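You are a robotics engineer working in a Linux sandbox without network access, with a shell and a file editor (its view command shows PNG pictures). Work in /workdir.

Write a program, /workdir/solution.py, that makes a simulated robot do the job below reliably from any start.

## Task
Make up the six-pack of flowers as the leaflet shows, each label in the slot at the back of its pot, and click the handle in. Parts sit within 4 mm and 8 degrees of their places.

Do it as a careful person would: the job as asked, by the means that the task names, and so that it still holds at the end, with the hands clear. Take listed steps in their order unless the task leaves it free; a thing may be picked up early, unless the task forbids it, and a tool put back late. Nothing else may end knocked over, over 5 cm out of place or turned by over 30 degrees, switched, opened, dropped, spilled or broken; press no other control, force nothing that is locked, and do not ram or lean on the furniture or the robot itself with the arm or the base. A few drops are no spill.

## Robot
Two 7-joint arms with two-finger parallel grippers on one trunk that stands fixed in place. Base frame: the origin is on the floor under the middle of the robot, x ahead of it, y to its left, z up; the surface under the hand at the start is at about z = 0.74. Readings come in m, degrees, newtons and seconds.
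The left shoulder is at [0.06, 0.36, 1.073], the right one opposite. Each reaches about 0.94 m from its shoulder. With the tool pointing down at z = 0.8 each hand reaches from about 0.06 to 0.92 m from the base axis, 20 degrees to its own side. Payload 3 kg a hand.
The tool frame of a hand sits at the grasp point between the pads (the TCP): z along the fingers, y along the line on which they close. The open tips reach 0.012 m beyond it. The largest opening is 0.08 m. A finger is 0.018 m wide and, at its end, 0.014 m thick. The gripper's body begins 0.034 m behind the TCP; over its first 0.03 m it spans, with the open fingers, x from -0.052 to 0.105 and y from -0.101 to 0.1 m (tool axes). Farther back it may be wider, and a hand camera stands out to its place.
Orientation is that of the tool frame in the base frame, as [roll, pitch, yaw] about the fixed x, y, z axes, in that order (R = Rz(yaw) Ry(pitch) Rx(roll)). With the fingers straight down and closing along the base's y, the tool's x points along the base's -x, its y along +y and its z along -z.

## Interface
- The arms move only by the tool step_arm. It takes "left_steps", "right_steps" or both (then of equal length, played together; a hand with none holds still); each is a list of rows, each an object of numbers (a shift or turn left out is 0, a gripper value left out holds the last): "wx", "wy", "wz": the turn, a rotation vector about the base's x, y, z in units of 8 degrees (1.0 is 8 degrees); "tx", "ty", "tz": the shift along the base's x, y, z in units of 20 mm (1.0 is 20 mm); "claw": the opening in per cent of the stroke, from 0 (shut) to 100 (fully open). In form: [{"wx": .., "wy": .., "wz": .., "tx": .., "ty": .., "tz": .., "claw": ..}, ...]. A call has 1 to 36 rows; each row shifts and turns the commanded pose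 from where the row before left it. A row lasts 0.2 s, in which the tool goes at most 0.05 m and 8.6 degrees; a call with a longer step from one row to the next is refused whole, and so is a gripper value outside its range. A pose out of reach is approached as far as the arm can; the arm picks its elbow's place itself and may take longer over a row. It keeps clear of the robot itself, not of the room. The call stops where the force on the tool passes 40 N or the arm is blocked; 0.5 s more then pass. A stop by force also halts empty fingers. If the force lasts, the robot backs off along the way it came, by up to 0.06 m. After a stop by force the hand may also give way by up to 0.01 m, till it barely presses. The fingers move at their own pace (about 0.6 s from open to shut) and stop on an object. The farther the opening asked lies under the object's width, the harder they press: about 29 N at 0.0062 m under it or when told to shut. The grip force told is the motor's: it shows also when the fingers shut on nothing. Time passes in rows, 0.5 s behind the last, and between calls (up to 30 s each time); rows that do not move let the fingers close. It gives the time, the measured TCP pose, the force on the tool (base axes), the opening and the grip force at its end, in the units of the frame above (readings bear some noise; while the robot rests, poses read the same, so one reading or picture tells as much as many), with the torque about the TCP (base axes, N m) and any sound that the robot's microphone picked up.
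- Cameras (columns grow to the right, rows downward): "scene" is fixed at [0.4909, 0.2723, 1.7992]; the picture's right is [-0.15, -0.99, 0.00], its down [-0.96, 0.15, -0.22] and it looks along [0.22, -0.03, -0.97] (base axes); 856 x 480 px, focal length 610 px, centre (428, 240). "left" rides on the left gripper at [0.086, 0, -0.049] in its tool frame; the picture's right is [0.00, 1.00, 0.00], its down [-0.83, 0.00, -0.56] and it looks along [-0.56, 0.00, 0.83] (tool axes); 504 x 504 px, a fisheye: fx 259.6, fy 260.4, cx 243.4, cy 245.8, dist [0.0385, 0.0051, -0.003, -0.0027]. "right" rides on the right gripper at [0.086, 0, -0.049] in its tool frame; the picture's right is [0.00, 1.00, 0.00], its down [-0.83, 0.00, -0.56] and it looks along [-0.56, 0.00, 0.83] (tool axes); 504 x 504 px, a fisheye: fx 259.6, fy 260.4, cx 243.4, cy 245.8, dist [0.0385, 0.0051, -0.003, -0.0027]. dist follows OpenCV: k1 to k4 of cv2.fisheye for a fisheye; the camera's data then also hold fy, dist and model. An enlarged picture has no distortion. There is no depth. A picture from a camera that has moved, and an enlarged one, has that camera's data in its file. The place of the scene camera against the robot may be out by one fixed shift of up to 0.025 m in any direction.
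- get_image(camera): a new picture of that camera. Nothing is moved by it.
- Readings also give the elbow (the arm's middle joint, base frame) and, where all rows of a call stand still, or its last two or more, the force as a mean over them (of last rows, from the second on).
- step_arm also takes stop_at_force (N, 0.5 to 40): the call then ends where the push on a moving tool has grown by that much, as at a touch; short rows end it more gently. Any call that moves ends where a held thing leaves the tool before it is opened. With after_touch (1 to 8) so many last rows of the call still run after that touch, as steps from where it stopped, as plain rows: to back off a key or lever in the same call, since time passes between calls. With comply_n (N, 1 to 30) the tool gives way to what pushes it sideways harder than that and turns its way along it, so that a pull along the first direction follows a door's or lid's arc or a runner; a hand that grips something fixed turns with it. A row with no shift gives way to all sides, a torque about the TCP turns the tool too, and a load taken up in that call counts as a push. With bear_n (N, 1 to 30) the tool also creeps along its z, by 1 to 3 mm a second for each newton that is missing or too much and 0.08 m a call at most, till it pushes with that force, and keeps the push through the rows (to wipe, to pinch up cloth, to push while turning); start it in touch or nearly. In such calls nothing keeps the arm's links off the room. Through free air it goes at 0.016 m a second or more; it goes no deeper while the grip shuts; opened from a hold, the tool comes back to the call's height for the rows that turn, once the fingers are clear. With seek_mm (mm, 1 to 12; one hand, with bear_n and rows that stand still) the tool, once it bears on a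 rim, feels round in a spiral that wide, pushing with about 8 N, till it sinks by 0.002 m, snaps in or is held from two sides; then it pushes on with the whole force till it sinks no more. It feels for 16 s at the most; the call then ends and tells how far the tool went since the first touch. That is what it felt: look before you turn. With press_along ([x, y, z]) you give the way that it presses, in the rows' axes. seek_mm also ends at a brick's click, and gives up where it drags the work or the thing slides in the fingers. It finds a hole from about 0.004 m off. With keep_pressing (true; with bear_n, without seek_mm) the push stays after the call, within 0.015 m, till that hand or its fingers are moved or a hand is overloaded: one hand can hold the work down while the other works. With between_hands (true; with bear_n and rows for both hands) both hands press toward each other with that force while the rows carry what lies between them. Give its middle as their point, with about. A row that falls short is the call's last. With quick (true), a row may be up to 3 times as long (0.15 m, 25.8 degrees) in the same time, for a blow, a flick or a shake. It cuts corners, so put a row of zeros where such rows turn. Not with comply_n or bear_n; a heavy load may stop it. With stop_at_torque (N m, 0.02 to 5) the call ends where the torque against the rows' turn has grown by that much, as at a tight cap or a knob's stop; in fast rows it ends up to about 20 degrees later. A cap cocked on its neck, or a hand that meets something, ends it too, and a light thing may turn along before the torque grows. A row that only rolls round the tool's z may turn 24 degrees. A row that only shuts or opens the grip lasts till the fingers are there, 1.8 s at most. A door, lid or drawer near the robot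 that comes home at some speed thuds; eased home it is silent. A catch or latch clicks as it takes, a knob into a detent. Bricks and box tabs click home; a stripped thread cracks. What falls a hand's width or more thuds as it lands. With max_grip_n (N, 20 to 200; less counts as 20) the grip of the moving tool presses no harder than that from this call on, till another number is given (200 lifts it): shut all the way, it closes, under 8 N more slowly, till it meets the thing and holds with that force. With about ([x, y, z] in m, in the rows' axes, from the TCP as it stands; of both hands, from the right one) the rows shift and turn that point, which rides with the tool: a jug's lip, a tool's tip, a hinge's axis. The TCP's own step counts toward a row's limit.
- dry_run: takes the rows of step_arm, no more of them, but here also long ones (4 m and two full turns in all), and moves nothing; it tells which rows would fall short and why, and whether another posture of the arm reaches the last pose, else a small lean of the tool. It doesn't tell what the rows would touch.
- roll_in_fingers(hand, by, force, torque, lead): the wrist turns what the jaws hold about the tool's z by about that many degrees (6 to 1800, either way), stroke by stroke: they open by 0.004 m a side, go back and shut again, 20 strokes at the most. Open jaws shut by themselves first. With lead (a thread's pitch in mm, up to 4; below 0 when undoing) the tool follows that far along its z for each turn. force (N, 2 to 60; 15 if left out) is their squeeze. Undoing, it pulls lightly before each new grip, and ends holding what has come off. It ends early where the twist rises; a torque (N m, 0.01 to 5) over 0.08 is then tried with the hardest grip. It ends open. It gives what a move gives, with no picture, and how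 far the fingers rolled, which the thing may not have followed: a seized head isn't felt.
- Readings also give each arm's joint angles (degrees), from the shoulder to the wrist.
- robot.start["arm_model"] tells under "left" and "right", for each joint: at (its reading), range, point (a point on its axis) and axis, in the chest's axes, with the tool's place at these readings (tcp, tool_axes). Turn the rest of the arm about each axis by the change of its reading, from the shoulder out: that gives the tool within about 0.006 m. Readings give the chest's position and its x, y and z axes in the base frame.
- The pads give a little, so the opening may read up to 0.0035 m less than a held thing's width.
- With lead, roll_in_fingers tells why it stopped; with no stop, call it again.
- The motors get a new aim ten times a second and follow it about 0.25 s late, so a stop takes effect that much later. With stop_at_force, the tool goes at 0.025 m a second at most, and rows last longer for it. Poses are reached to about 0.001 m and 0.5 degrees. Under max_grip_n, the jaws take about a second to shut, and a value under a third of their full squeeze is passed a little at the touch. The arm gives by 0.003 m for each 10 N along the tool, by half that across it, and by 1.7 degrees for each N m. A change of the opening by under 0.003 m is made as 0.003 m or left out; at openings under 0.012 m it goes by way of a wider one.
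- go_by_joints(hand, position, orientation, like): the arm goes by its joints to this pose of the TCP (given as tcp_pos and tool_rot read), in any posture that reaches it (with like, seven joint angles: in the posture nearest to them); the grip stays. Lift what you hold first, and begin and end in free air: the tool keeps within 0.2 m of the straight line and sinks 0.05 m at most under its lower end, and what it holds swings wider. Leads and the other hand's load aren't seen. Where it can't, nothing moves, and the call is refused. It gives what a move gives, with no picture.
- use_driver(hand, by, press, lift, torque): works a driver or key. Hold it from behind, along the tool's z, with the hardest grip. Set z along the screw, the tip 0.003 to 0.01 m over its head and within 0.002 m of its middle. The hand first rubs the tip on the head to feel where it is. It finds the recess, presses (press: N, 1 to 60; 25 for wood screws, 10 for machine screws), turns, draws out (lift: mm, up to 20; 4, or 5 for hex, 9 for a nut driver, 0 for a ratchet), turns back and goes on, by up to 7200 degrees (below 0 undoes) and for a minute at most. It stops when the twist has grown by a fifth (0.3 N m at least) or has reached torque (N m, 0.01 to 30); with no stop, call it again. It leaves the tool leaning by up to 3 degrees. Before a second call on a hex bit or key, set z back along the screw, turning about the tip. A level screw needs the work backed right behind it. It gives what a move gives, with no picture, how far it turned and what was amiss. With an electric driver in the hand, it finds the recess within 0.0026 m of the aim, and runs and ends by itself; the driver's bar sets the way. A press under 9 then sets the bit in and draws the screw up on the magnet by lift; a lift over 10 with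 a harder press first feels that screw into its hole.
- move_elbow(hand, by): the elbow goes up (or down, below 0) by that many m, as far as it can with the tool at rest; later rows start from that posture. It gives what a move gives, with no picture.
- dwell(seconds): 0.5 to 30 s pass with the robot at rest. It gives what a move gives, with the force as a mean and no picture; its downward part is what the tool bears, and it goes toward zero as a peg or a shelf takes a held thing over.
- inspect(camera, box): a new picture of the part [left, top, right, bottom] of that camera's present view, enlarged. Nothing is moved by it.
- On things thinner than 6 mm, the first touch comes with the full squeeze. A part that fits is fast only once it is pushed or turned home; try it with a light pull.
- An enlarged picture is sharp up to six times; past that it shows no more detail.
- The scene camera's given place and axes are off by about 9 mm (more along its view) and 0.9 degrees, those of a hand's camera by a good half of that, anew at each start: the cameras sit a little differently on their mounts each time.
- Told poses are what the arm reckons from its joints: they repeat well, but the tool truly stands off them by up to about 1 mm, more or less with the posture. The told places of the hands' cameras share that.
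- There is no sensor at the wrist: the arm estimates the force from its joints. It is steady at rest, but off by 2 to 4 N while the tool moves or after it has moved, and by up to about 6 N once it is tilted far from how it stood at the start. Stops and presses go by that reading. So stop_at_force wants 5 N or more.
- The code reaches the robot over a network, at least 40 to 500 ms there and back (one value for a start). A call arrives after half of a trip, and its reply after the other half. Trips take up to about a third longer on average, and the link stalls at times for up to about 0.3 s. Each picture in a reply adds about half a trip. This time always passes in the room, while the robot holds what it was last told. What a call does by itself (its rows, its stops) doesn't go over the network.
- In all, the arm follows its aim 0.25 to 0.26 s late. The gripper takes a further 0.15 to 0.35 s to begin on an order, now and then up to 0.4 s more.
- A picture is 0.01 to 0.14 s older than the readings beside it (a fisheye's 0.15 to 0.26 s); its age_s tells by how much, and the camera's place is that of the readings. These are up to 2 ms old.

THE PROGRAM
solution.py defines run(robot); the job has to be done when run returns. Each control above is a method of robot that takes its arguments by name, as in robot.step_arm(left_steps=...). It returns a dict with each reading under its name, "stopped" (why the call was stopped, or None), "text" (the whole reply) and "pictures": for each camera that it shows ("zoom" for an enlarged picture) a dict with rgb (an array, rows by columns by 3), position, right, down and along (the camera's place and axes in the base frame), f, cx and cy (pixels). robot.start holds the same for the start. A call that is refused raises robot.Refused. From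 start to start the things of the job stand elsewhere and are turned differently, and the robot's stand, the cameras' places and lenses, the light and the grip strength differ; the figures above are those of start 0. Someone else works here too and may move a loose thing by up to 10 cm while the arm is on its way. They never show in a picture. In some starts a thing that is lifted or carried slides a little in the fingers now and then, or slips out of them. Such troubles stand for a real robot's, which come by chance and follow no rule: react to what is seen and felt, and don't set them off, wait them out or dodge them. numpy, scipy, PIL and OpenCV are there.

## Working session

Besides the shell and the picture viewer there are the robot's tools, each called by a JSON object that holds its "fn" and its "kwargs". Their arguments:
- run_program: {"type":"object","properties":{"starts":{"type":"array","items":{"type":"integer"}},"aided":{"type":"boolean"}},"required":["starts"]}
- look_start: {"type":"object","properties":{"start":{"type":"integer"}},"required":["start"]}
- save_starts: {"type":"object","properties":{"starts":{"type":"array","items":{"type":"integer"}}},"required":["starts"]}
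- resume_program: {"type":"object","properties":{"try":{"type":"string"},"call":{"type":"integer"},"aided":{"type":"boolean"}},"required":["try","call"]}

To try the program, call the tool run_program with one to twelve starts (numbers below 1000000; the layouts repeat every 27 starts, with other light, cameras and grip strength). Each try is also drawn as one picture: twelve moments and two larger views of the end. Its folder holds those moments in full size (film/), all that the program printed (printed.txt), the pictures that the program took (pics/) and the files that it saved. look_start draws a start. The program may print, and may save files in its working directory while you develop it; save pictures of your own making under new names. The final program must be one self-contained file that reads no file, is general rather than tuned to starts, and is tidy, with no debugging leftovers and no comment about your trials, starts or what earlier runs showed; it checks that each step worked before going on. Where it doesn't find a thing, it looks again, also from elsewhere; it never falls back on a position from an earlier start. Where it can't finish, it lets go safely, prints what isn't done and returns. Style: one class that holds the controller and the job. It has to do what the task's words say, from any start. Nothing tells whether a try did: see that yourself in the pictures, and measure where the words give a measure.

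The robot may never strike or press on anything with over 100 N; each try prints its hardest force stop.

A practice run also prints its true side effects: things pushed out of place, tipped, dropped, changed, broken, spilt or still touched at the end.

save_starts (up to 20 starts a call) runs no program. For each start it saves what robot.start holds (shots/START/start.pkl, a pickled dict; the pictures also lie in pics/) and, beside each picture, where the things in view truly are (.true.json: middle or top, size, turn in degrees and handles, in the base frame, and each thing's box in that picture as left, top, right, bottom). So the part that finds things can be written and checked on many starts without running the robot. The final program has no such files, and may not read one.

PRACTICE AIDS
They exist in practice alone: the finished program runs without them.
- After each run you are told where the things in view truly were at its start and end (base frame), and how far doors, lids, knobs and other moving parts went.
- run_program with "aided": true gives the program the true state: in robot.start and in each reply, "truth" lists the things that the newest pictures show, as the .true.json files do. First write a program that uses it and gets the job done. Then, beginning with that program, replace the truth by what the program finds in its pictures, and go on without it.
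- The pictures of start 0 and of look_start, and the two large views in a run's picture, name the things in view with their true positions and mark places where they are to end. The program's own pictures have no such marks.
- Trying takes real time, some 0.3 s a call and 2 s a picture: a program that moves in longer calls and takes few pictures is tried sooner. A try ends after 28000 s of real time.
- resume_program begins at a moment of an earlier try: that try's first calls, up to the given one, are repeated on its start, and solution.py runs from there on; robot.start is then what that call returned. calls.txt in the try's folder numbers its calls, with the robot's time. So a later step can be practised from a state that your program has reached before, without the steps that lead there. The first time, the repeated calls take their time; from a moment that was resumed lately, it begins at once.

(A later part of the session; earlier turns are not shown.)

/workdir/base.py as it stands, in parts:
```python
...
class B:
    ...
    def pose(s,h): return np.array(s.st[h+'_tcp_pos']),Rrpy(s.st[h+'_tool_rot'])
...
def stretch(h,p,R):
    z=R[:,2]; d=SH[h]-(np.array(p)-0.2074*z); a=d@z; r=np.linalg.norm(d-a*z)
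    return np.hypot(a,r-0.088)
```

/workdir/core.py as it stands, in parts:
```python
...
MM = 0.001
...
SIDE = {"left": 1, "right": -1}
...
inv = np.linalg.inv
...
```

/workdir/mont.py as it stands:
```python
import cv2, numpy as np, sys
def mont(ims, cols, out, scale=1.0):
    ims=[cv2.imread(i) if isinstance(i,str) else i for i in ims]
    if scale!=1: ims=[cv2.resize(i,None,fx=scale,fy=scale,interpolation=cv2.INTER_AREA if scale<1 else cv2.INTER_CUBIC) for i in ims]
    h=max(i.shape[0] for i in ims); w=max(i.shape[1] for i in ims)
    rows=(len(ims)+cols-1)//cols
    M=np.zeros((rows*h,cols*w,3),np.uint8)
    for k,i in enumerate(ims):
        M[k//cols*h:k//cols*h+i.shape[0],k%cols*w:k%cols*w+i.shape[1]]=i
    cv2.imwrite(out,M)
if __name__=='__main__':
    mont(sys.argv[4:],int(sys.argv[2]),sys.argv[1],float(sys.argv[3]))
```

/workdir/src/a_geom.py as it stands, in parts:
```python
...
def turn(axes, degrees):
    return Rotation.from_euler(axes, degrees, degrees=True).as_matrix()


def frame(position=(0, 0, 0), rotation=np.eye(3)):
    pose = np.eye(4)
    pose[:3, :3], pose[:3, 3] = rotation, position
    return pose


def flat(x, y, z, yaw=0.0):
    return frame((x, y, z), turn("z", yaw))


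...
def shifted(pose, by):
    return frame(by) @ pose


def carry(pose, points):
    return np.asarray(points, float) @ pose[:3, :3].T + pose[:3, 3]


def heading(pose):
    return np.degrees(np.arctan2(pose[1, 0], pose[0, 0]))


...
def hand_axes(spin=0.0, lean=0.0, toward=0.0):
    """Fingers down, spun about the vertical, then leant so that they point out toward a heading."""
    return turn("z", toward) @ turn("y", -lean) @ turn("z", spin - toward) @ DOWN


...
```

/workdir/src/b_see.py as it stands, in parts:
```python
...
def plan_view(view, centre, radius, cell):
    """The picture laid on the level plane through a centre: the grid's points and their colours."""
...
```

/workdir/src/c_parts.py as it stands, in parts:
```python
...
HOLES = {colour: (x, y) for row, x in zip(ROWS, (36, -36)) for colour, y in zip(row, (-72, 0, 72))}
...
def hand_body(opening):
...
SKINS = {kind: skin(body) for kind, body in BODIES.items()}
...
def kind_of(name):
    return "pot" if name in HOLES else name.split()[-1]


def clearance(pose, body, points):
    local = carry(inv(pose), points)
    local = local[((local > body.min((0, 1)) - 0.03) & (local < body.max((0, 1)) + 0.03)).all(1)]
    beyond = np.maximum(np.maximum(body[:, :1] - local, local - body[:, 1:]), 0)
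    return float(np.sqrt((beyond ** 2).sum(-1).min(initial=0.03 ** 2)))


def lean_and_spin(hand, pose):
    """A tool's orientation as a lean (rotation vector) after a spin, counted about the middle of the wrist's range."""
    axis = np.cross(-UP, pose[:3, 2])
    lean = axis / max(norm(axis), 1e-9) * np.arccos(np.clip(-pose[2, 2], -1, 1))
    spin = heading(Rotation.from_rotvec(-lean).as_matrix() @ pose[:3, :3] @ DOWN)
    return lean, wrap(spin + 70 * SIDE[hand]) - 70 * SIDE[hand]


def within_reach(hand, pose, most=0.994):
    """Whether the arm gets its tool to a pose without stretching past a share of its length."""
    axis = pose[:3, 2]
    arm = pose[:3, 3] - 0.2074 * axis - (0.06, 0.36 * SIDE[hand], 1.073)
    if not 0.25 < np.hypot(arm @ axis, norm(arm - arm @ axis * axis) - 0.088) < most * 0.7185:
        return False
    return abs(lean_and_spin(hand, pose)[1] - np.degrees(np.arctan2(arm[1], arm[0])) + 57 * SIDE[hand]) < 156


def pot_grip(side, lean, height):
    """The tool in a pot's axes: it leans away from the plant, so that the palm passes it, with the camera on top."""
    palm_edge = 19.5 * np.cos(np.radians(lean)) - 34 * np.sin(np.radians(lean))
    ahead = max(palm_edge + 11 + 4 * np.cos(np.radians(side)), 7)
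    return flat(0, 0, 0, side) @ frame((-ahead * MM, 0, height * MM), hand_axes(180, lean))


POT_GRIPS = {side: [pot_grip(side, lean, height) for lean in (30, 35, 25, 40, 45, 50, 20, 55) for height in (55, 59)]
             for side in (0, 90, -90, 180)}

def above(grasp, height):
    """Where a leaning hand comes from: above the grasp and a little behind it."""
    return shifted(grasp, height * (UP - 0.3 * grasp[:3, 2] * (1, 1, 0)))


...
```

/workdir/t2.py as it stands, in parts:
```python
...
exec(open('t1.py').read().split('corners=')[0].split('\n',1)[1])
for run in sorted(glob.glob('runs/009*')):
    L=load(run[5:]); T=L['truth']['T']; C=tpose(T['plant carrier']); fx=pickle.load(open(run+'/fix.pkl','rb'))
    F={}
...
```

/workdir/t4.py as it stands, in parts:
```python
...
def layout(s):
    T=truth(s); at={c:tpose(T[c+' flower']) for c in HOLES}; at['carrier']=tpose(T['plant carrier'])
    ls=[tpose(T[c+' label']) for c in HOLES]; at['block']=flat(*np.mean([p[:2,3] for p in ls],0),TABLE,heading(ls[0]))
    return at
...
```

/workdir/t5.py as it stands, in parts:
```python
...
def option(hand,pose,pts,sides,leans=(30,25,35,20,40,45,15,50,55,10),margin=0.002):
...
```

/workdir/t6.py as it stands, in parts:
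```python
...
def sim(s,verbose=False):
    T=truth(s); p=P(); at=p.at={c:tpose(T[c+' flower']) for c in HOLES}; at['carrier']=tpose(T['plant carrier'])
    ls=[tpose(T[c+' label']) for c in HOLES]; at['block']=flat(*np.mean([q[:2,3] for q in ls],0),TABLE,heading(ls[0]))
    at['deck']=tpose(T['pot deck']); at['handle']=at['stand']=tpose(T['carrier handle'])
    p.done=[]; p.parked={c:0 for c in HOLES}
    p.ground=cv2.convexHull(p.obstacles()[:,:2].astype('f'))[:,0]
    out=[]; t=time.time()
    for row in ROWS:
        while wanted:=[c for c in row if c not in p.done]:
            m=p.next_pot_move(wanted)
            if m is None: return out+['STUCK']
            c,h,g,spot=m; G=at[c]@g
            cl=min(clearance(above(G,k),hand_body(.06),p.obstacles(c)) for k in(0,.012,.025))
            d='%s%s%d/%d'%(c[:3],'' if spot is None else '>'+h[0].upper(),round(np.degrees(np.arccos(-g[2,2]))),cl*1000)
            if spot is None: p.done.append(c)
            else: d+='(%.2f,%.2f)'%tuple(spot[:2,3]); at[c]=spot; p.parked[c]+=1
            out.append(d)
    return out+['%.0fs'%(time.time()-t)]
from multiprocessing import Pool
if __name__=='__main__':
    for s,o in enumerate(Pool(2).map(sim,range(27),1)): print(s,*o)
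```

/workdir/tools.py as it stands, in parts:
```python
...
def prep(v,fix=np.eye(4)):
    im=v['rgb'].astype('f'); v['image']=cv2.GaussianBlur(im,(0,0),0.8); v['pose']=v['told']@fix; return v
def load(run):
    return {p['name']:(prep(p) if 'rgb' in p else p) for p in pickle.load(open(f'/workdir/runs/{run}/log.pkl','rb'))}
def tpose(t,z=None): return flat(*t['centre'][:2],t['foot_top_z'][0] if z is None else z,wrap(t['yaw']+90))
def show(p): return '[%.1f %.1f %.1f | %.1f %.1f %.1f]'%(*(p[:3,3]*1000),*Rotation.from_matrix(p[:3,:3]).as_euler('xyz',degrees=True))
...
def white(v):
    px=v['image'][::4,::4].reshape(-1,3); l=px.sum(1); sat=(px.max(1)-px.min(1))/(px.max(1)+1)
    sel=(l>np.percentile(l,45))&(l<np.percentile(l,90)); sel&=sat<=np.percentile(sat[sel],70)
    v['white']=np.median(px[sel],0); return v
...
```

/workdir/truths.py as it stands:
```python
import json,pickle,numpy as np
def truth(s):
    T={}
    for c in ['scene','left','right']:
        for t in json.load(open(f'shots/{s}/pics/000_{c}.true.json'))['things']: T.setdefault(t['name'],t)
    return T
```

```bash
cd /workdir && python3 - <<'EOF'
s=open('src/c_parts.py').read()
a=s.index('def clearance'); b=s.index('def lean_and_spin')
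s=s[:a]+'''def clearances(pose, body, points):
    """How far each point is from a body, up to 2 cm."""
    local, room = carry(inv(pose), points), np.full(len(points), 0.02)
    near = np.flatnonzero(((local > body.min((0, 1)) - 0.02) & (local < body.max((0, 1)) + 0.02)).all(1))
    beyond = np.maximum(np.maximum(body[:, :1] - local[near], local[near] - body[:, 1:]), 0)
    room[near] = np.minimum(np.sqrt((beyond ** 2).sum(-1).min(0)), 0.02)
    return room


'''+s[b:]
a=s.index('def within_reach'); b=s.index('def pot_grip')
s=s[:a]+'''def stretch(hand, pose):
    """The share of its length that the arm needs for a pose of its tool; over 1 where it can't take the pose."""
    axis = pose[:3, 2]
    arm = pose[:3, 3] - 0.2074 * axis - (0.06, 0.36 * SIDE[hand], 1.073)
    share = np.hypot(arm @ axis, norm(arm - arm @ axis * axis) - 0.088) / 0.7185
    if not 0.35 < share < 1:
        return 2.0
    twist = lean_and_spin(hand, pose)[1] - np.degrees(np.arctan2(arm[1], arm[0])) + 57 * SIDE[hand]
    return share if abs(twist) < 156 else 2.0


'''+s[b:]
a=s.index('POT_GRIPS ='); b=s.index('def above')
s=s[:a]+'''POT_GRIPS, POT_GRIP_COSTS = map(np.array, zip(*[
    (pot_grip(side, lean, height), lean_cost + 0.15 * (height > 55) + 0.2 * (side != 0))
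    for side in (0, 90, -90, 180) for height in (55, 59)
    for lean, lean_cost in ((20, 0.4), (25, 0.1), (30, 0), (35, 0.02), (40, 0.06), (45, 0.12), (50, 0.25), (55, 0.5))]))
POT_SEAT = 0.004


'''+s[b:]
open('src/c_parts.py','w').write(s)
EOF
cat > src/e_plan.py <<'EOF'
    # Planning the pots' moves

    def obstacles(self, *but):
        return np.vstack([carry(pose, SKINS[kind_of(name)]) for name, pose in self.at.items()
                          if name not in but and name not in self.done and kind_of(name) in SKINS])

    def seat(self, colour):
        return self.at["carrier"] @ flat(HOLES[colour][0] * MM, HOLES[colour][1] * MM, POT_SEAT)

    def grip_costs(self, place, fixed, pots):
        """What each grip on a pot at a place costs: by hand among the fixed things, and by each pot that may stand near."""
        base, crowding = np.full((2, len(POT_GRIPS)), np.inf), np.zeros((len(pots), len(POT_GRIPS)))
        distances = np.array([gap(place, pot) for pot in pots])
        near, hand_boxes = np.flatnonzero(distances < 0.22), hand_body(0.06)
        points = np.reshape([carry(pots[k], SKINS["pot"]) for k in near], (-1, 3))
        for g, grasp in enumerate(place @ POT_GRIPS):
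            shares = np.array([stretch(hand, grasp) for hand in SIDE])
            if shares.min() < 0.997:
                cost = POT_GRIP_COSTS[g] + tightness(clearances(grasp, hand_boxes, fixed).min())
                base[:, g] = np.where(shares < 0.997, cost + 40 * np.maximum(shares - 0.985, 0), np.inf)
                if np.isfinite(cost) and len(near):
                    crowding[near, g] = tightness(clearances(grasp, hand_boxes, points).reshape(len(near), -1).min(1))
        crowding[distances < 0.055] = np.inf
        return base, crowding

    def free_spots(self):
        """Places for a pot between the fixed things; between things that stand on the table there is table."""
        points = self.obstacles(*HOLES)[:, :2]
        low, high = self.ground.min(0), self.ground.max(0)
        return [flat(x, y, TABLE, 0.5 * np.degrees(np.arctan2(min(y - 0.36, 0), x)))
                for x in np.arange(low[0], high[0], 0.03) for y in np.arange(low[1], high[1], 0.04)
                if cv2.pointPolygonTest(self.ground, (x, y), True) > 0.02 and norm(points - (x, y), axis=1).min() > 0.045]

    def plan_pots(self):
        """The cheapest found order of moves (pot, hand, place or None for its hole) that fills the rows in turn.

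        Pots that stand in the way are set aside, and the right hand passes on those that the left can't reach.
        """
        loose = [colour for colour in HOLES if colour not in self.done]
        places = [self.seat(colour) for colour in HOLES] + [self.at[colour] for colour in loose] + self.free_spots()
        fixed, first_spot = self.obstacles(*HOLES), len(HOLES) + len(loose)
        base, crowding = map(np.array, zip(*[self.grip_costs(place, fixed, places) for place in places]))
        spans = np.array([[gap(a, b) for a in places] for b in places])
        crowding[first_spot:][spans[first_spot:] < 0.08] = np.inf
        crowding[:len(HOLES), :len(HOLES)] = 0
        base[:len(HOLES), 1], base[:len(HOLES), :, len(POT_GRIPS) // 4:] = np.inf, np.inf
        known = {}

        def move_costs(k, state):
            """The costs of taking pot k to each place by each hand, and on from each place to its hole."""
            if (k, state) not in known:
                costs = base + crowding[:, state[:k] + state[k + 1:]].sum(1)[:, None]
                there = 1 + spans[state[k], :, None] + (costs + costs[state[k]]).min(2)
                there[[p for p in range(first_spot) if p != k]] = np.inf
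                known[k, state] = there, 1 + spans[k] + (costs + costs[k]).min((1, 2))
            return known[k, state]

        chance, best = np.random.default_rng(0), (np.inf, None)
        for _ in range(400):
            state = tuple(len(HOLES) + loose.index(colour) if colour in loose else k for k, colour in enumerate(HOLES))
            total, moves = 0.0, []
            while (left := [k for k in range(len(HOLES)) if state[k] != k]) and total + len(left) < min(best[0], 40):
                options = []
                for k in left:
                    there, onward = move_costs(k, state)
                    there = there.min(1)
                    if k // 3 == left[0] // 3:
                        through = (there + onward)[first_spot:]
                        options += [(there[k], k, k), (through.min(), k, first_spot + through.argmin())]
                    aside = (there + 3 * chance.random(len(there)))[first_spot:]
                    options.append((aside.min() + chance.uniform(1, 4), k, first_spot + aside.argmin()))
                _, k, place = min(options)
                costs = move_costs(k, state)[0][place]
                moves.append((list(HOLES)[k], list(SIDE)[costs.argmin()], None if place == k else places[place]))
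                total, state = total + costs.min(), state[:k] + (place,) + state[k + 1:]
            if not left and total < best[0]:
                best = total, moves
        self.cost=best[0]; self.np=len(places)
        return best[1]

    def choose_grip(self, colour, hand, place):
        """The cheapest grip that takes a pot from where it is to a place (None for its hole), or None."""
        fixed, costs = self.obstacles(*HOLES), 0
        for end in (self.at[colour], self.seat(colour) if place is None else place):
            pots = [self.at[name] for name in HOLES if name != colour and (place is not None or name not in self.done)]
            base, crowding = self.grip_costs(end, fixed, pots)
            costs = costs + base[list(SIDE).index(hand)] + crowding.sum(0)
        if place is None:
            costs = costs[:len(POT_GRIPS) // 4]
        return POT_GRIPS[costs.argmin()] if np.isfinite(costs.min()) else None
EOF
python3 - <<'EOF'
s=open('/workdir/src/c_parts.py').read()
s=s.replace('def lean_and_spin','''def tightness(room):
    """The cost of passing a thing with so little room, counted in moves."""
    return np.where(room > 0.0003, 5 * np.exp(-room / 0.0025), np.inf)


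def lean_and_spin''')
open('/workdir/src/c_parts.py','w').write(s)
s=open('/workdir/t6.py').read()
a=s.index('    out=[]; t='); b=s.index('from multi')
s=s[:a]+'''    out=[]; t=time.time()
    plan=p.plan_pots()
    if plan is None: return ['STUCK',p.np]
    for c,h,spot in plan:
        g=p.choose_grip(c,h,spot)
        if g is None: return out+['NOGRIP']
        G=at[c]@g
        cl=clearances(G,hand_body(.06),p.obstacles(c)).min()
        d='%s%s%d%s/%d'%(c[:3],'' if spot is None else '>'+h[0].upper(),round(np.degrees(np.arccos(-g[2,2]))),'' if g[0,2]>.1 else 's',cl*1000)
        if spot is None: p.done.append(c)
        else: d+='(%.2f,%.2f)'%tuple(spot[:2,3]); at[c]=spot
        out.append(d)
    return out+['%.0fs'%(time.time()-t),'%.1f'%p.cost,p.np]
'''+s[b:]
open('/workdir/t6.py','w').write(s)
EOF
export OMP_NUM_THREADS=1 OPENBLAS_NUM_THREADS=1; time python3 t6.py
```

```text
0 pur25/6 yel25/6 ora>L25/9(0.62,0.28) NOGRIP
1 yel30/10 pur25/6 pin>L35/20(0.89,0.08) red>R50/20(0.59,0.08) red30/18 pin30/20 ora30/5 whi30/20 3s 14.4 73
2 STUCK 42
3 STUCK 59
4 pur25/6 ora>L35/2(0.61,0.14) yel35/20 red>R20/11(0.79,-0.06) red30/18 ora30/20 NOGRIP
5 pur25/6 NOGRIP
6 pur30/13 NOGRIP
7 yel25/8 ora>L30/7(0.58,0.24) pur30/16 red50/4 ora30/20 pin30/20 NOGRIP
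8 pur25/9 yel35/7 pin>L35/13(0.88,0.04) red>R35/13(0.61,0.12) red30/20 pin30/20 ora30/12 NOGRIP
9 pur30/18 NOGRIP
10 pur30/10 red>R25/8(0.60,0.10) red30/20 NOGRIP
11 yel30/9 pur25/6 NOGRIP
12 yel30/20 pur40/3 NOGRIP
13 ora>L25/6(0.62,0.10) yel30/20 pur25/7 red35/10 ora30/20 pin30/20 NOGRIP
14 ora>L25/7(0.65,0.13) pur30/8 yel>R30/20(0.77,-0.11) yel30/20 NOGRIP
15 yel>R30/9(0.64,0.05) yel30/20 pur25/3 NOGRIP
16 ora>L25/3(0.86,0.15) pur30/20 NOGRIP
17 pur30/12 yel35/14 whi>R30/13(0.63,0.20) NOGRIP
18 yel25/6 NOGRIP
19 pur30/11 yel30/10 red30/12 ora30/20 pin30/20 NOGRIP
20 yel40/7 ora>R20s/6(0.59,0.11) pur30/11 pin>L25/20(0.59,0.31) NOGRIP
21 pur30/10 yel>R30/18(0.61,0.05) yel30/14 NOGRIP
22 yel35/8 pur>R30s/13(0.61,0.06) pur30/20 NOGRIP
23 pur30/5 whi>R30/16(0.62,0.28) yel>R30s/7(0.62,0.04) yel30/20 NOGRIP
24 yel30/19 pur25/9 red>R25/5(0.62,0.21) red30/20 pin30/16 ora30/20 whi>R20s/20(0.74,-0.15) whi30/20 2s 13.2 57
25 pur25/6 NOGRIP
26 yel45/9 ora>L25/7(0.62,0.17) pur30/8 NOGRIP
real	0m27.212s
user	0m52.421s
sys	0m0.789s
```

```bash
cd /workdir && sed -i 's/if spot is None: p.done.append(c)/if spot is None: p.done.append(c); at[c]=p.seat(c)/' t6.py && export OMP_NUM_THREADS=1 OPENBLAS_NUM_THREADS=1; time python3 t6.py; python3 - <<'EOF'
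from t4 import layout,show
for s in (2,3): print({k:show(v) for k,v in layout(s).items()})
EOF
```

```text
0 pur25/6 yel25/6 ora>L25/9(0.62,0.28) whi>L30/20(0.74,-0.16) pin>L25/20(0.86,0.08) red>R30/20(0.80,-0.00) red30/20 ora30/20 pin30/20 whi30/20 2s 16.1 54
1 yel30/10 pur25/6 pin>L35/20(0.89,0.08) red>R50/20(0.59,0.08) red30/18 pin30/20 ora30/5 whi30/20 3s 14.4 73
2 STUCK 42
3 STUCK 59
4 pur25/6 ora>L30/2(0.61,0.14) yel35/20 red>R25/9(0.79,-0.06) red30/18 ora30/20 whi>R30/20(0.79,-0.06) whi30/18 pin30/20 2s 17.8 57
5 pur25/6 red>R40/20(0.75,0.00) red30/12 ora>L30/16(0.75,-0.04) yel30/20 ora30/19 whi>R30/20(0.81,-0.08) whi30/20 pin30/20 2s 16.0 81
6 pur30/13 yel>R30/17(0.74,0.03) yel30/20 ora>L30/16(0.65,0.07) red35/7 ora30/16 pin30/20 whi>R30/20(0.83,-0.05) whi30/20 3s 12.7 74
7 yel25/8 ora>L30/7(0.58,0.24) pur30/16 red50/4 ora30/20 pin30/20 whi>R30/20(0.79,-0.12) whi30/20 2s 13.6 54
8 pur25/9 yel35/7 pin>L35/13(0.88,0.04) red>R35/13(0.61,0.12) red30/20 pin30/20 ora30/12 whi>R30/20(0.79,-0.12) whi30/20 2s 13.8 84
9 pur30/18 yel>R25s/8(0.60,0.11) yel30/20 ora>L30/5(0.75,-0.17) pin>L30/8(0.63,0.11) red>R30/20(0.84,-0.01) red30/20 pin30/20 ora30/16 whi>R30/20(0.84,-0.05) whi30/20 2s 16.6 63
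10 pur30/10 red>R25/8(0.60,0.10) red30/20 yel>R25/6(0.60,0.10) yel30/20 pin30/20 ora25/6 whi>R30/20(0.84,-0.02) whi30/20 2s 14.3 70
11 yel30/9 pur25/6 ora>L30/12(0.69,-0.15) red>R30/19(0.75,0.01) red30/20 pin30/20 ora30/20 whi>R30/20(0.84,-0.03) whi30/20 3s 13.1 87
12 yel30/20 pur40/3 ora>L30/20(0.58,0.13) pin>L30/8(0.88,0.05) red45/20 ora30/20 pin30/20 whi>R50/20(0.85,-0.03) whi30/20 2s 15.1 80
13 ora>L25/6(0.62,0.10) yel30/20 pur25/7 red35/10 ora30/20 pin30/20 whi>R30/20(0.83,-0.06) whi30/20 1s 13.1 45
14 ora>L25/7(0.65,0.13) pur30/8 yel>R30/20(0.77,-0.11) yel30/20 pin>L30/20(0.80,-0.07) red>R25/8(0.77,0.05) red30/14 ora30/15 pin30/20 whi>R30/20(0.83,-0.07) whi30/20 2s 16.3 70
15 yel>R30/9(0.64,0.05) yel30/20 pur25/3 ora>L25/6(0.64,0.05) red30/2 ora30/20 pin30/20 whi>R30/20(0.82,-0.07) whi30/20 2s 16.8 72
16 ora>L25/3(0.86,0.15) pur30/20 yel>R25/6(0.77,-0.01) yel30/9 whi>R25/5(0.80,-0.13) whi>L35/20(0.62,0.31) red>R30/8(0.83,-0.05) red30/20 whi30/20 ora30/20 pin30/20 1s 19.1 42
17 pur30/12 yel35/14 whi>R30/13(0.63,0.20) red>R30/20(0.78,-0.04) red30/20 whi30/20 pin30/20 ora25/6 2s 12.2 68
18 yel25/6 ora>L25/6(0.61,0.18) pur30/20 whi>R30/11(0.61,0.02) red>R45/6(0.82,-0.06) red30/17 ora30/20 pin30/20 whi30/20 2s 14.7 57
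19 pur30/11 yel30/10 red30/12 ora30/20 pin30/20 whi>R30/20(0.80,-0.09) whi30/20 2s 10.7 55
20 yel40/7 ora>R20s/6(0.59,0.11) pur30/11 pin>L30/20(0.59,0.31) red>R30/7(0.83,-0.01) red30/20 ora30/20 pin30/20 whi>R30/20(0.83,-0.01) whi30/20 2s 16.6 69
21 pur30/10 yel>R30/18(0.61,0.05) yel30/14 ora>L25/6(0.61,0.05) whi>R30/20(0.79,-0.15) pin>L30/20(0.85,0.09) red>R35/18(0.79,-0.03) red30/14 ora30/14 pin30/20 whi40/16 2s 15.9 68
22 yel35/8 pur>R30s/13(0.61,0.06) pur30/20 ora>L25/6(0.61,0.06) whi>R30/12(0.61,0.22) red50/8 whi30/20 ora30/20 pin30/20 2s 14.8 56
23 pur30/5 whi>R30/16(0.62,0.28) yel>R30s/7(0.62,0.04) yel30/20 pin>L30/19(0.89,0.08) red>R30/20(0.83,-0.00) red30/11 whi30/20 pin30/20 ora25/6 2s 15.4 74
24 yel30/19 pur25/9 red>R25/5(0.62,0.21) red30/20 pin30/16 ora30/20 whi>R30/20(0.74,-0.15) whi30/20 2s 13.2 57
25 pur25/6 red>R25/6(0.77,0.01) red30/20 ora>R20s/10(0.62,0.09) yel35/19 ora30/20 pin30/20 whi>R30/20(0.83,-0.07) whi30/20 2s 15.8 76
26 yel45/9 ora>L25/7(0.62,0.17) pur30/8 red>R50/4(0.77,-0.07) red30/20 ora30/20 pin30/20 whi>R30/20(0.83,-0.07) whi30/20 2s 15.9 57
real	0m27.727s
user	0m53.767s
sys	0m0.675s
Traceback (most recent call last):
  File "<stdin>", line 1, in <module>
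  File "/workdir/t4.py", line 1, in <module>
    from tools import *
  File "/workdir/tools.py", line 5, in <module>
    for f in sorted(glob.glob('/workdir/src/*.py')): exec(compile(open(f).read(),f,'exec'))
                                                          ~~~~~~~^^^^^^^^^^^^^^^^^^^^^^^^^
  File "/workdir/src/e_plan.py", line 3
    def obstacles(self, *but):
IndentationError: unexpected indent
```

```bash
cd /workdir && sed -i "s#^for f in sorted(glob.glob('/workdir/src/\*.py')).*#SRC=''.join(open(f).read() for f in sorted(glob.glob('/workdir/src/*.py'))); open('/tmp/src.py','w').write(SRC); exec(compile(SRC,'/tmp/src.py','exec'))#" tools.py && cat > src/d_arm.py <<'EOF'

class SixPack:
    """The controller of both arms and the job."""

EOF
cat > t7.py <<'EOF'
from tools import *
from truths import truth
def setup(s):
    T=truth(s); p=SixPack.__new__(SixPack); at=p.at={c:tpose(T[c+' flower']) for c in HOLES}; at['carrier']=tpose(T['plant carrier'])
    ls=[tpose(T[c+' label']) for c in HOLES]; at['block']=flat(*np.mean([q[:2,3] for q in ls],0),TABLE,heading(ls[0]))
    at['deck']=tpose(T['pot deck']); at['handle']=at['stand']=tpose(T['carrier handle'])
    p.done=[]; p.ground=cv2.convexHull(p.obstacles()[:,:2].astype('f'))[:,0]; return p
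if __name__=='__main__':
  ims=[]
  for s in (2,3):
    p=setup(s); im=np.full((520,1100,3),255,'u1'); uv=lambda q:(int((0.75-q[1])*1000),int((1.02-q[0])*1000))
    for q in p.obstacles(): cv2.circle(im,uv(q),1,(0,0,0))
    for q in p.free_spots(): cv2.circle(im,uv(q[:3,3]),3,(0,0,255))
    for c in HOLES:
        cv2.putText(im,c[:3],uv(p.at[c][:3,3]+[.04,.02,0]),0,.5,(255,0,0))
        b,cr=p.grip_costs(p.at[c],p.obstacles(*HOLES),[p.at[k] for k in HOLES if k!=c])
        print(s,c,show(p.at[c]),b.min(1),(b+cr.sum(0)).min(1))
    ims.append(im)
  mont(ims,2,'v/a.png',0.8)
EOF
python3 t7.py
```

```text
2 purple [764.0 5.0 740.0 | 0.0 0.0 17.0] [0.039 0.039] [inf inf]
2 yellow [735.0 -180.0 740.0 | 0.0 0.0 -16.0] [0.002 0.002] [1.807 0.667]
2 red [859.0 -79.0 740.0 | 0.0 0.0 -2.0] [  inf 0.002] [inf inf]
2 pink [879.0 -2.0 740.0 | 0.0 0.0 -4.0] [0.244 0.343] [inf inf]
2 orange [757.0 -73.0 740.0 | 0.0 0.0 -6.0] [0.581 0.581] [inf inf]
2 white [826.0 -167.0 740.0 | 0.0 0.0 -24.0] [  inf 0.002] [inf inf]
3 purple [745.0 25.0 740.0 | 0.0 0.0 1.0] [0.542 0.542] [1.268 1.268]
3 yellow [696.0 -209.0 740.0 | 0.0 0.0 -24.0] [0.574 0.202] [0.58  0.207]
3 red [824.0 -59.0 740.0 | 0.0 0.0 -8.0] [0.002 0.002] [inf inf]
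3 pink [846.0 21.0 740.0 | 0.0 0.0 -24.0] [0.002 0.695] [0.946   inf]
3 orange [747.0 -65.0 740.0 | 0.0 0.0 -10.0] [0.601 0.601] [inf inf]
3 white [839.0 -184.0 740.0 | 0.0 0.0 -12.0] [  inf 0.002] [  inf 1.571]
```

View /workdir/v/a.png

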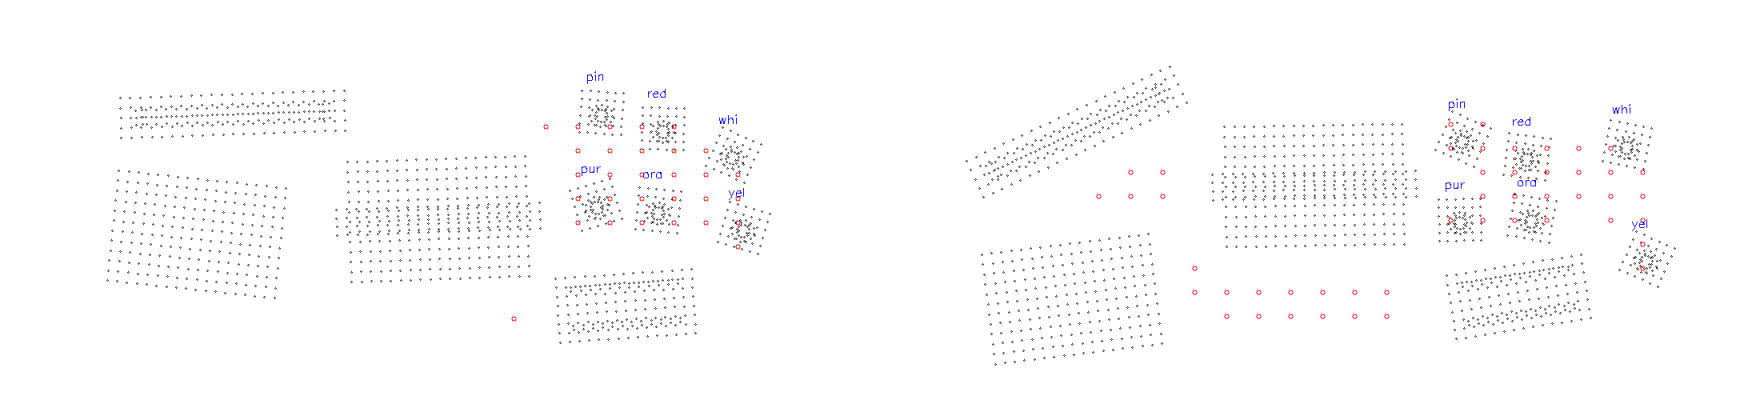

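```bash
cd /workdir && cat > t8.py <<'EOF'
from tools import *
ims=[]
for run in sorted(glob.glob('runs/009*')):
    L=load(run[5:]); fx=pickle.load(open(run+'/fix.pkl','rb'))
    v=prep(L['sr'],fx['right'])
    g,c,sh=plan_view(v,np.array([.74,-.08,TABLE]),.3,.003)
    w=white(v)['white']
    t=cv2.medianBlur((c/w*100).clip(0,255).astype('u1'),7).astype('f')/100
    b=np.log(t[...,2]/t[...,0]+1e-3); gr=np.log(t[...,1]/np.sqrt(t[...,0]*t[...,2])+1e-3)
    o=np.stack([(128+b*600).clip(0,255),(128+gr*1500).clip(0,255),(t.mean(2)*128).clip(0,255)],-1)
    m=(abs(b)<0.06)&(abs(gr)<0.02)&(t.mean(2)>0.5)
    ims.append(np.hstack([(c/w*180).clip(0,255)[::-1,::-1,::-1],o[::-1,::-1,0:1].repeat(3,2),(m*255)[::-1,::-1,None].repeat(3,2)]).astype('u1'))
mont(ims,3,'v/a.png',1)
EOF
python3 t8.py
```

```text
(no output)
```

View /workdir/v/a.png

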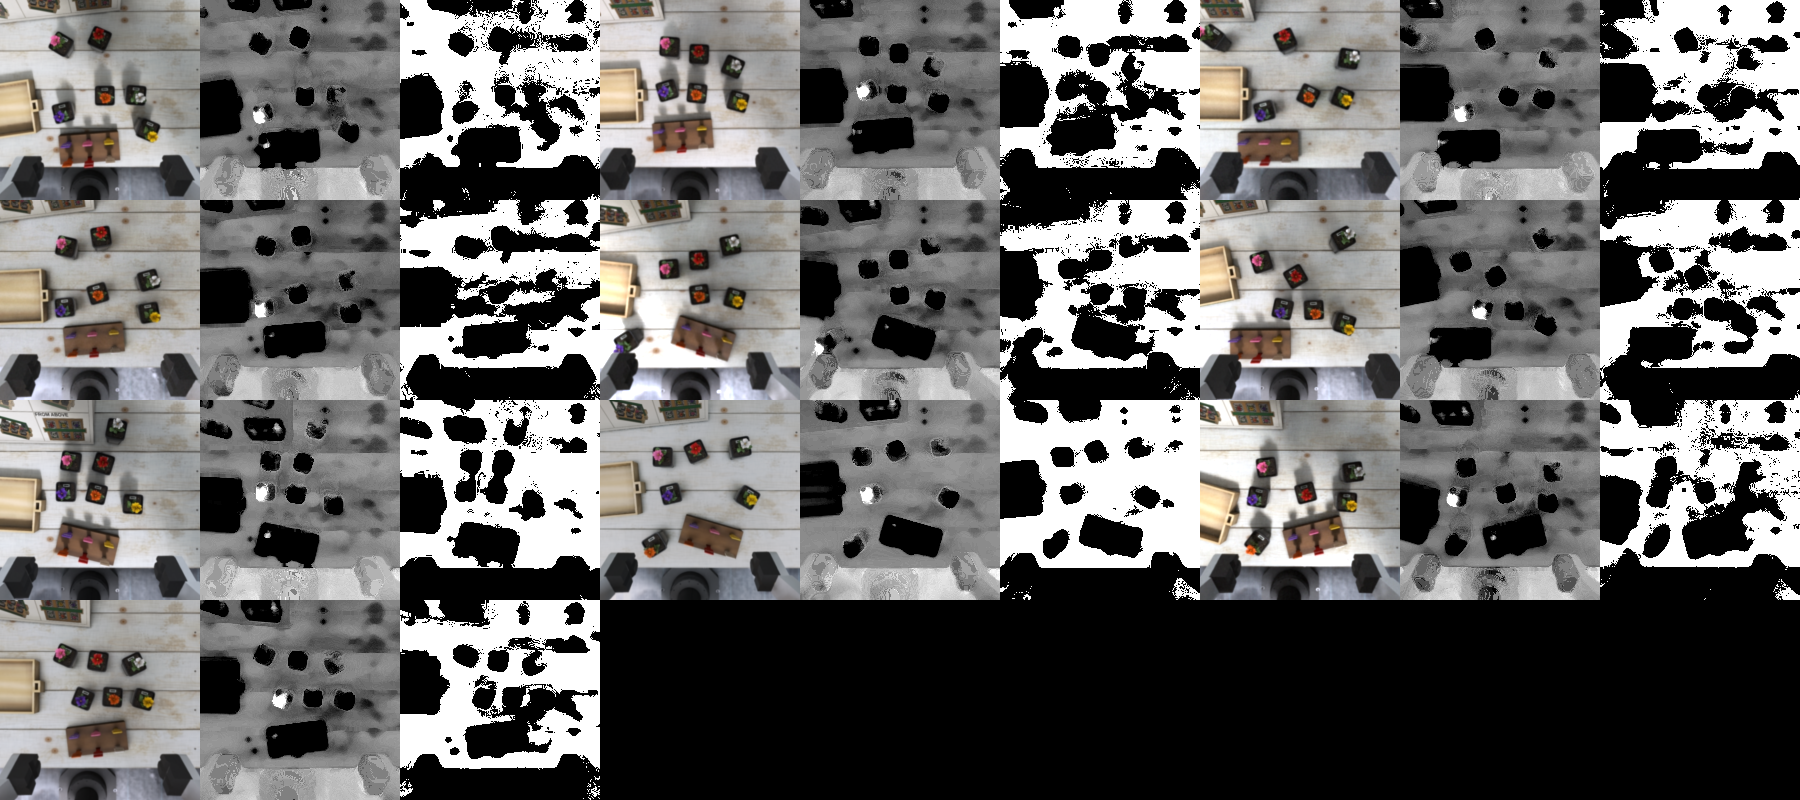

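```bash
cd /workdir && python3 - <<'EOF'
s=open('src/e_plan.py').read()
a=s.index('    def free_spots'); b=s.index('    def plan_pots')
s=s[:a]+'''    def free_spots(self):
        points = self.obstacles(*HOLES)[:, :2]
        return [flat(x, y, TABLE, 0.5 * np.degrees(np.arctan2(min(y - 0.36, 0), x)))
                for x, y in self.ground if norm(points - (x, y), axis=1).min() > 0.045]

'''+s[b:]
open('src/e_plan.py','w').write(s)
EOF
cat > t6.py <<'EOF'
from t7 import *
def sim(s):
    p=setup(s%27); at=p.at
    if s>=27:
        rng=np.random.default_rng(s); c=list(HOLES)[rng.integers(6)]
        for _ in range(99):
            q=shifted(at[c],np.r_[rng.uniform(-.07,.07,2),0])@flat(0,0,0,rng.uniform(-15,15))
            if norm(p.obstacles(c)[:,:2]-q[:2,3],axis=1).min()>.04 and q[0,3]<.9 and q[1,3]>-.24: at[c]=q; break
    back=np.mean(sorted(at[c][0,3] for c in HOLES)[3:])
    p.ground=[(x,y) for x in np.arange(back,.575,-.03) for y in np.arange(-.28,.47,.04)]
    out=[]; t=time.time()
    plan=p.plan_pots()
    if plan is None: return ['STUCK',p.np]
    for c,h,spot in plan:
        g=p.choose_grip(c,h,spot)
        if g is None: return out+['NOGRIP']
        G=at[c]@g
        cl=clearances(G,hand_body(.06),p.obstacles(c)).min()
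        d='%s%s%d%s/%d'%(c[:3],'' if spot is None else '>'+h[0].upper(),round(np.degrees(np.arccos(-g[2,2]))),'' if g[0,2]>.1 else 's',cl*1000)
        if spot is None: p.done.append(c); at[c]=p.seat(c)
        else: at[c]=spot
        if spot is not None or cl<.006: out.append(d)
    return out+['%.0fs'%(time.time()-t),'%.1f'%p.cost,p.np]
from multiprocessing import Pool
if __name__=='__main__':
    R=range(int(sys.argv[1]),int(sys.argv[2]))
    for s,o in zip(R,Pool(2).map(sim,R,1)):
        if len(sys.argv)<4 or 'STUCK' in o or 'NOGRIP' in o or float(o[-2])>17: print(s,*o)
EOF
export OMP_NUM_THREADS=1 OPENBLAS_NUM_THREADS=1; time python3 t6.py 0 27;  python3 t6.py 27 81 q
```

```text
0 ora>L25/9 whi>R30/20 pin>L25/20 red>R30/20 4s 16.4 86
1 pin>L35/20 red>R50/20 ora30/5 4s 14.5 97
2 STUCK 88
3 STUCK 87
4 yel>R20s/20 ora>L25/7 red>R25/9 whi>R30/20 4s 17.8 98
5 red>R40/20 ora>L30/16 whi>R30/20 4s 16.1 116
6 yel>R30/17 ora>L30/16 whi>R30/20 4s 12.7 97
7 ora>R30/7 red50/4 whi>R30/20 2s 13.8 73
8 pin>L35/13 red>R35/20 whi>R30/20 4s 13.8 98
9 yel>R25s/8 ora>L30/5 pin>L30/8 red>R30/20 whi>R30/20 4s 16.7 92
10 red>R25/8 yel>R25s/9 whi>R30/20 3s 14.2 88
11 ora>L30/12 red>R30/20 whi>R30/20 5s 13.1 109
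12 pur40/3 ora>L30/20 pin>L30/8 whi>R50/20 3s 15.3 95
13 ora>L25/6 whi>R30/20 2s 13.1 71
14 yel>R30s/7 whi>R30/20 ora>L25/7 pin>L30/20 red>R30/20 4s 16.6 103
15 yel>R30/9 pur25/3 ora>L25/6 red30/2 whi>R30/20 3s 16.8 89
16 yel>R25/6 ora>L25/3 whi>R25/5 red>R30/8 2s 17.4 79
17 whi>R30/13 red>R30/18 3s 12.2 85
18 ora>L25/6 pin>L30/20 whi>R30/11 red>R30/20 3s 15.2 83
19 whi>R30/20 2s 10.7 58
20 ora>R20s/6 pin>L30/20 red>R30/7 whi>R30/20 4s 16.9 106
21 yel>R30/18 ora>L25/6 pin>L30/20 whi>R30/20 red>R35/13 3s 16.6 96
22 pur>R30s/13 ora>L25/6 whi>R30/12 3s 14.8 76
23 pur30/5 whi>R30/16 yel>R25s/11 pin>L30/19 red>R30/20 3s 15.5 94
24 pin>L30/16 red>R35/10 whi>R30/20 3s 13.1 82
25 red>R25/6 ora>R25s/7 whi>R30/20 4s 15.4 98
26 ora>L25/7 red>R50/4 whi>R30/20 3s 15.8 88
29 STUCK 88
30 STUCK 87
31 STUCK 99
42 STUCK 89
43 yel>R25/6 ora>L25/3 pin>L25/9 whi>R25/5 whi>R30/20 2s 19.2 75
48 yel>R30/18 pur50/3 whi>R30/20 ora>R25/6 pin>L30/20 red>R35/16 3s 18.7 96
56 STUCK 88
57 STUCK 87
58 yel>R20s/20 ora>L25/7 red50/5 whi>R30/20 pin>R50/20 4s 17.8 98
70 yel>R25/6 whi>R25/5 red>R30/6 pin>L30s/7 ora>L25/3 whi>R30/20 2s 21.2 68
real	0m45.905s
user	1m27.662s
sys	0m1.172s
```

```bash
cd /workdir && cat > t9.py <<'EOF'
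from t7 import *
for s,gone in ((3,[]),(3,['purple','yellow']),(3,['purple','yellow','orange','white']),(3,['purple','yellow','orange','white','pink']),(2,['yellow']),(2,['yellow','white']),(2,['yellow','white','red']),(2,['yellow','white','red','pink'])):
    p=setup(s); print(s,gone,end=' ')
    for c in HOLES:
        if c in gone: continue
        pots=[p.at[k] for k in HOLES if k!=c and k not in gone]
        b,cr=p.grip_costs(p.at[c],p.obstacles(*HOLES),pots)
        b2,cr2=p.grip_costs(p.seat(c),p.obstacles(*HOLES),pots)
        print(c[:3],(b+cr.sum(0)).min(1).round(1),(b+cr.sum(0)+b2+cr2.sum(0))[0,:16].min().round(1),end='; ')
    print()
EOF
python3 t9.py
```

```text
3 [] pur [1.3 1.3] 1.6; yel [0.6 0.2] 0.9; red [inf inf] inf; pin [0.9 inf] inf; ora [inf inf] inf; whi [inf 1.6] inf; 
3 ['purple', 'yellow'] red [inf inf] inf; pin [0.9 1.7] 1.1; ora [0.6 0.6] 0.9; whi [inf 1.6] inf; 
3 ['purple', 'yellow', 'orange', 'white'] red [0. 0.] 0.2; pin [0.  0.8] 0.2; 
3 ['purple', 'yellow', 'orange', 'white', 'pink'] red [0. 0.] 0.2; 
2 ['yellow'] pur [inf inf] inf; red [inf inf] inf; pin [inf inf] inf; ora [inf inf] inf; whi [inf 3.3] inf; 
2 ['yellow', 'white'] pur [inf inf] inf; red [inf 1.4] inf; pin [inf inf] inf; ora [inf inf] inf; 
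2 ['yellow', 'white', 'red'] pur [inf inf] inf; pin [0.7 1.3] 1.0; ora [inf inf] inf; 
2 ['yellow', 'white', 'red', 'pink'] pur [inf 1.8] inf; ora [inf inf] inf; 
```

```bash
cd /workdir && python3 - <<'EOF'
s=open('src/e_plan.py').read()
a=s.index('        chance, best ='); b=s.index('        self.cost=')
s=s[:a]+'''        chance, best = np.random.default_rng(0), (40.0, None)
        for attempt in range(4000):
            if attempt >= 800 and best[1]:
                break
            state = tuple(len(HOLES) + loose.index(colour) if colour in loose else k for k, colour in enumerate(HOLES))
            total, moves, whim = 0.0, [], chance.choice([0.3, 1.0, 3.0])
            while (left := [k for k in range(len(HOLES)) if state[k] != k]) and total + len(left) < best[0]:
                options = []
                for k in left:
                    there, onward = move_costs(k, state)
                    there = there.min(1)
                    if k // 3 == left[0] // 3:
                        through = (there + onward)[first_spot:]
                        options += [(there[k], k, k), (through.min(), k, first_spot + through.argmin())]
                    close = np.exp(-spans[[state[other] for other in left if other != k]] / 0.1).sum(0)
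                    aside = (there + close + 2 * chance.random(len(there)))[first_spot:]
                    options.append((aside.min() + (4 if state[k] >= first_spot else 1), k, first_spot + aside.argmin()))
                _, k, place = min(options, key=lambda option: option[0] + chance.exponential(whim))
                costs = move_costs(k, state)[0][place]
                moves.append((list(HOLES)[k], list(SIDE)[costs.argmin()], None if place == k else places[place]))
                total, state = total + costs.min(), state[:k] + (place,) + state[k + 1:]
            if not left and total < best[0]:
                best = total, moves
'''+s[b:]
open('src/e_plan.py','w').write(s)
EOF
export OMP_NUM_THREADS=1 OPENBLAS_NUM_THREADS=1; time python3 t6.py 0 81 q
```

```text
2 STUCK 88
4 ora>L30/2 red>R25/9 whi>R30/20 5s 17.8 98
16 yel>R25/6 ora>L25/3 whi>R25/5 red>R30/8 3s 17.5 79
29 STUCK 88
31 pur>L25/6 yel>R20s/20 pur>L30/20 ora>L30/6 red>R30/7 yel>L30/20 pin>L30/15 whi>R30/20 whi>R30/20 6s 22.5 99
42 STUCK 89
43 yel>R25/6 ora>L25/3 pin>L25/9 whi>R25/5 3s 18.5 75
48 yel>R30/18 whi>R30/20 pur50/3 ora>L25/6 pin>L30/20 red>R35/20 4s 18.1 96
56 STUCK 88
57 STUCK 87
58 ora>L30/2 red50/5 whi>R30/20 pin>R50/20 5s 17.8 98
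70 yel>R25/6 pin>L30s/7 ora>R25/3 whi>R25/5 3s 19.5 68
real	3m2.328s
user	5m55.938s
sys	0m1.153s
```

```bash
cd /workdir && python3 - <<'EOF'
s=open('src/c_parts.py').read()
a=s.index('def pot_grip'); b=s.index('POT_SEAT')
s=s[:a]+'''def pot_grips():
    """Tool poses in a pot's axes, with their costs; the first quarter come from the front.

    The hand leans away from the plant, so that the palm passes it, and has its camera on top.
    """
    grips = []
    for side in (0, 90, -90, 180):
        for lean, cost in ((20, 0.4), (25, 0.1), (30, 0), (35, 0.02), (40, 0.06), (45, 0.12), (50, 0.25), (55, 0.5)):
            palm_edge = 19.5 * np.cos(np.radians(lean)) - 34 * np.sin(np.radians(lean))
            least = max(palm_edge + 11 + 4 * np.cos(np.radians(side)), 7)
            for ahead, height in ((least, 55), (least, 59), (min(least + 6, 23), 55), (min(least + 6, 23), 59)):
                pose = flat(0, 0, 0, side) @ frame((-ahead * MM, 0, height * MM), hand_axes(180, lean))
                grips.append((pose, cost + 0.15 * (height > 55) + 0.2 * (side != 0) + 0.04 * (ahead - least)))
    return map(np.array, zip(*grips))


POT_GRIPS, POT_GRIP_COSTS = pot_grips()
'''+s[b:]
open('src/c_parts.py','w').write(s)
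EOF
export OMP_NUM_THREADS=1 OPENBLAS_NUM_THREADS=1; sed -i 's/>17: print/>16: print/' t6.py; time python3 t6.py 0 81 q
```

```text
2 STUCK 88
3 pin>L30/4 ora>L25/6 whi>R30/20 7s 16.1 87
4 ora>L25/6 red>R25/9 whi>R30/20 9s 16.1 98
9 yel>R25s/8 ora>L30/5 pin>L30/8 red>R30/20 whi>R30/20 8s 16.6 92
16 whi>R25/5 yel>R25/6 ora>L20/5 red>R30/8 6s 18.0 79
20 ora>R20s/6 pin>L30/20 red>R30/7 whi>R30/20 8s 16.7 106
29 STUCK 88
30 pur>L25/6 ora>L25/6 pin>L30/12 pur>L30/20 whi>R30/20 whi>L30/20 7s 18.3 87
31 pur>L25/6 ora>L25/6 pur>L30/15 red>R30/7 pin>L30/15 whi>R30/20 pur>L30/15 pur>L30/15 9s 21.1 99
36 whi>R30/8 yel>R25s/13 ora>L30/5 pin>L30/20 red>R30/20 9s 16.7 95
42 yel>R30/9 whi>R30/20 ora>L25/6 red30/2 pur50/2 6s 18.4 89
43 yel>R25/6 whi>R25/9 ora>L20/5 pin>L25/9 6s 18.4 75
48 pur45/5 yel>R30/18 whi>R30/20 ora>L25/6 pin>L30/20 red>R35/20 7s 17.1 96
54 yel>R30s/20 ora>L25/9 whi>L30/20 pin>L25/20 red>R30/20 7s 16.7 86
56 STUCK 88
57 STUCK 87
58 ora>L25/6 red50/5 whi>R30/20 pin>R50/20 8s 16.9 98
63 ora>R20s/3 pin>L30/6 whi>R30/20 8s 16.6 92
70 pin>L30s/7 yel>R25/6 ora>R20/5 whi>R25/9 5s 19.1 68
real	4m56.709s
user	9m40.887s
sys	0m2.263s
```

```bash
cd /workdir && cat > t9.py <<'EOF'
from t7 import *
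p=setup(2); print(show(p.at['block']))
for c in ('orange','purple'):
    for g in range(len(POT_GRIPS)):
        G=p.at[c]@POT_GRIPS[g]
        st=[stretch(h,G) for h in SIDE]
        if min(st)>1: continue
        r={n:round(clearances(G,hand_body(.06),carry(q,SKINS[kind_of(n)])).min()*1000,1) for n,q in p.at.items() if n!=c}
        if (g<12 or g>=32) and sum(v<1 for v in r.values())<=1: print(c,g,'LR'[st[0]>1:1+(st[1]<1)],{k:v for k,v in r.items() if v<10})
EOF
python3 t9.py
```

```text
[637.5 -32.3 740.0 | 0.0 0.0 4.0]Traceback (most recent call last):
  File "/workdir/t9.py", line 9, in <module>
    if (g<12 or g>=32) and sum(v<1 for v in r.values())<=1: print(c,g,'LR'[st[0]>1:1+(st[1]<1)],{k:v for k,v in r.items() if v<10})
                                                                      ~~~~^^^^^^^^^^^^^^^^^^^^^
TypeError: slice indices must be integers or None or have an __index__ method
```

```bash
cd /workdir && sed -i "s/'LR'\[st\[0\]>1:1+(st\[1\]<1)\],{k:v for/'LR'[int(st[0]>1):1+int(st[1]<1)],{k:float(v) for/" t9.py; python3 t9.py
```

```text
[637.5 -32.3 740.0 | 0.0 0.0 4.0]
orange 6 LR {'purple': 0.0, 'yellow': 1.0, 'block': 2.5}
orange 7 LR {'purple': 0.0, 'yellow': 1.1, 'block': 6.5}
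purple 0 LR {'orange': 0.0}
purple 1 LR {'orange': 0.0}
purple 2 LR {'orange': 0.0}
purple 3 LR {'orange': 0.0}
purple 4 LR {'orange': 0.0}
purple 5 LR {'orange': 0.0}
purple 6 LR {'orange': 0.0, 'block': 9.8}
purple 7 LR {'orange': 0.0}
purple 8 LR {'orange': 0.0}
purple 9 LR {'orange': 0.0}
purple 10 LR {'orange': 0.0, 'block': 6.9}
purple 11 LR {'orange': 0.0, 'block': 8.9}
purple 32 R {'pink': 0.0, 'orange': 2.5}
purple 33 R {'pink': 0.0, 'orange': 3.9}
purple 37 R {'pink': 0.0, 'orange': 2.0}
```

```bash
cd /workdir && sed -i 's/hand_body(0.06)$/hand_body(0.056)/' src/e_plan.py && grep -n hand_body src/e_plan.py && sed -i 's/hand_body(.06)/hand_body(.056)/' t6.py && export OMP_NUM_THREADS=1 OPENBLAS_NUM_THREADS=1; python3 t6.py 2 4; python3 t6.py 29 31;  python3 t6.py 56 58
```

```text
14:        near, hand_boxes = np.flatnonzero(distances < 0.22), hand_body(0.056)
2 ora>L25/1 whi>R45/7 red>R30/9 8s 19.2 88
3 pin>L30/4 ora>L25/6 whi>R30/20 7s 16.1 87
29 ora>L25/1 whi>R55/1 red>R30/9 8s 22.6 88
30 pur>L25/6 ora>L25/6 pin>L30/12 pur>L30/20 whi>R30/20 whi>L30/20 8s 18.3 87
56 ora>L25/1 whi>R30/20 7s 17.0 88
57 STUCK 87
```

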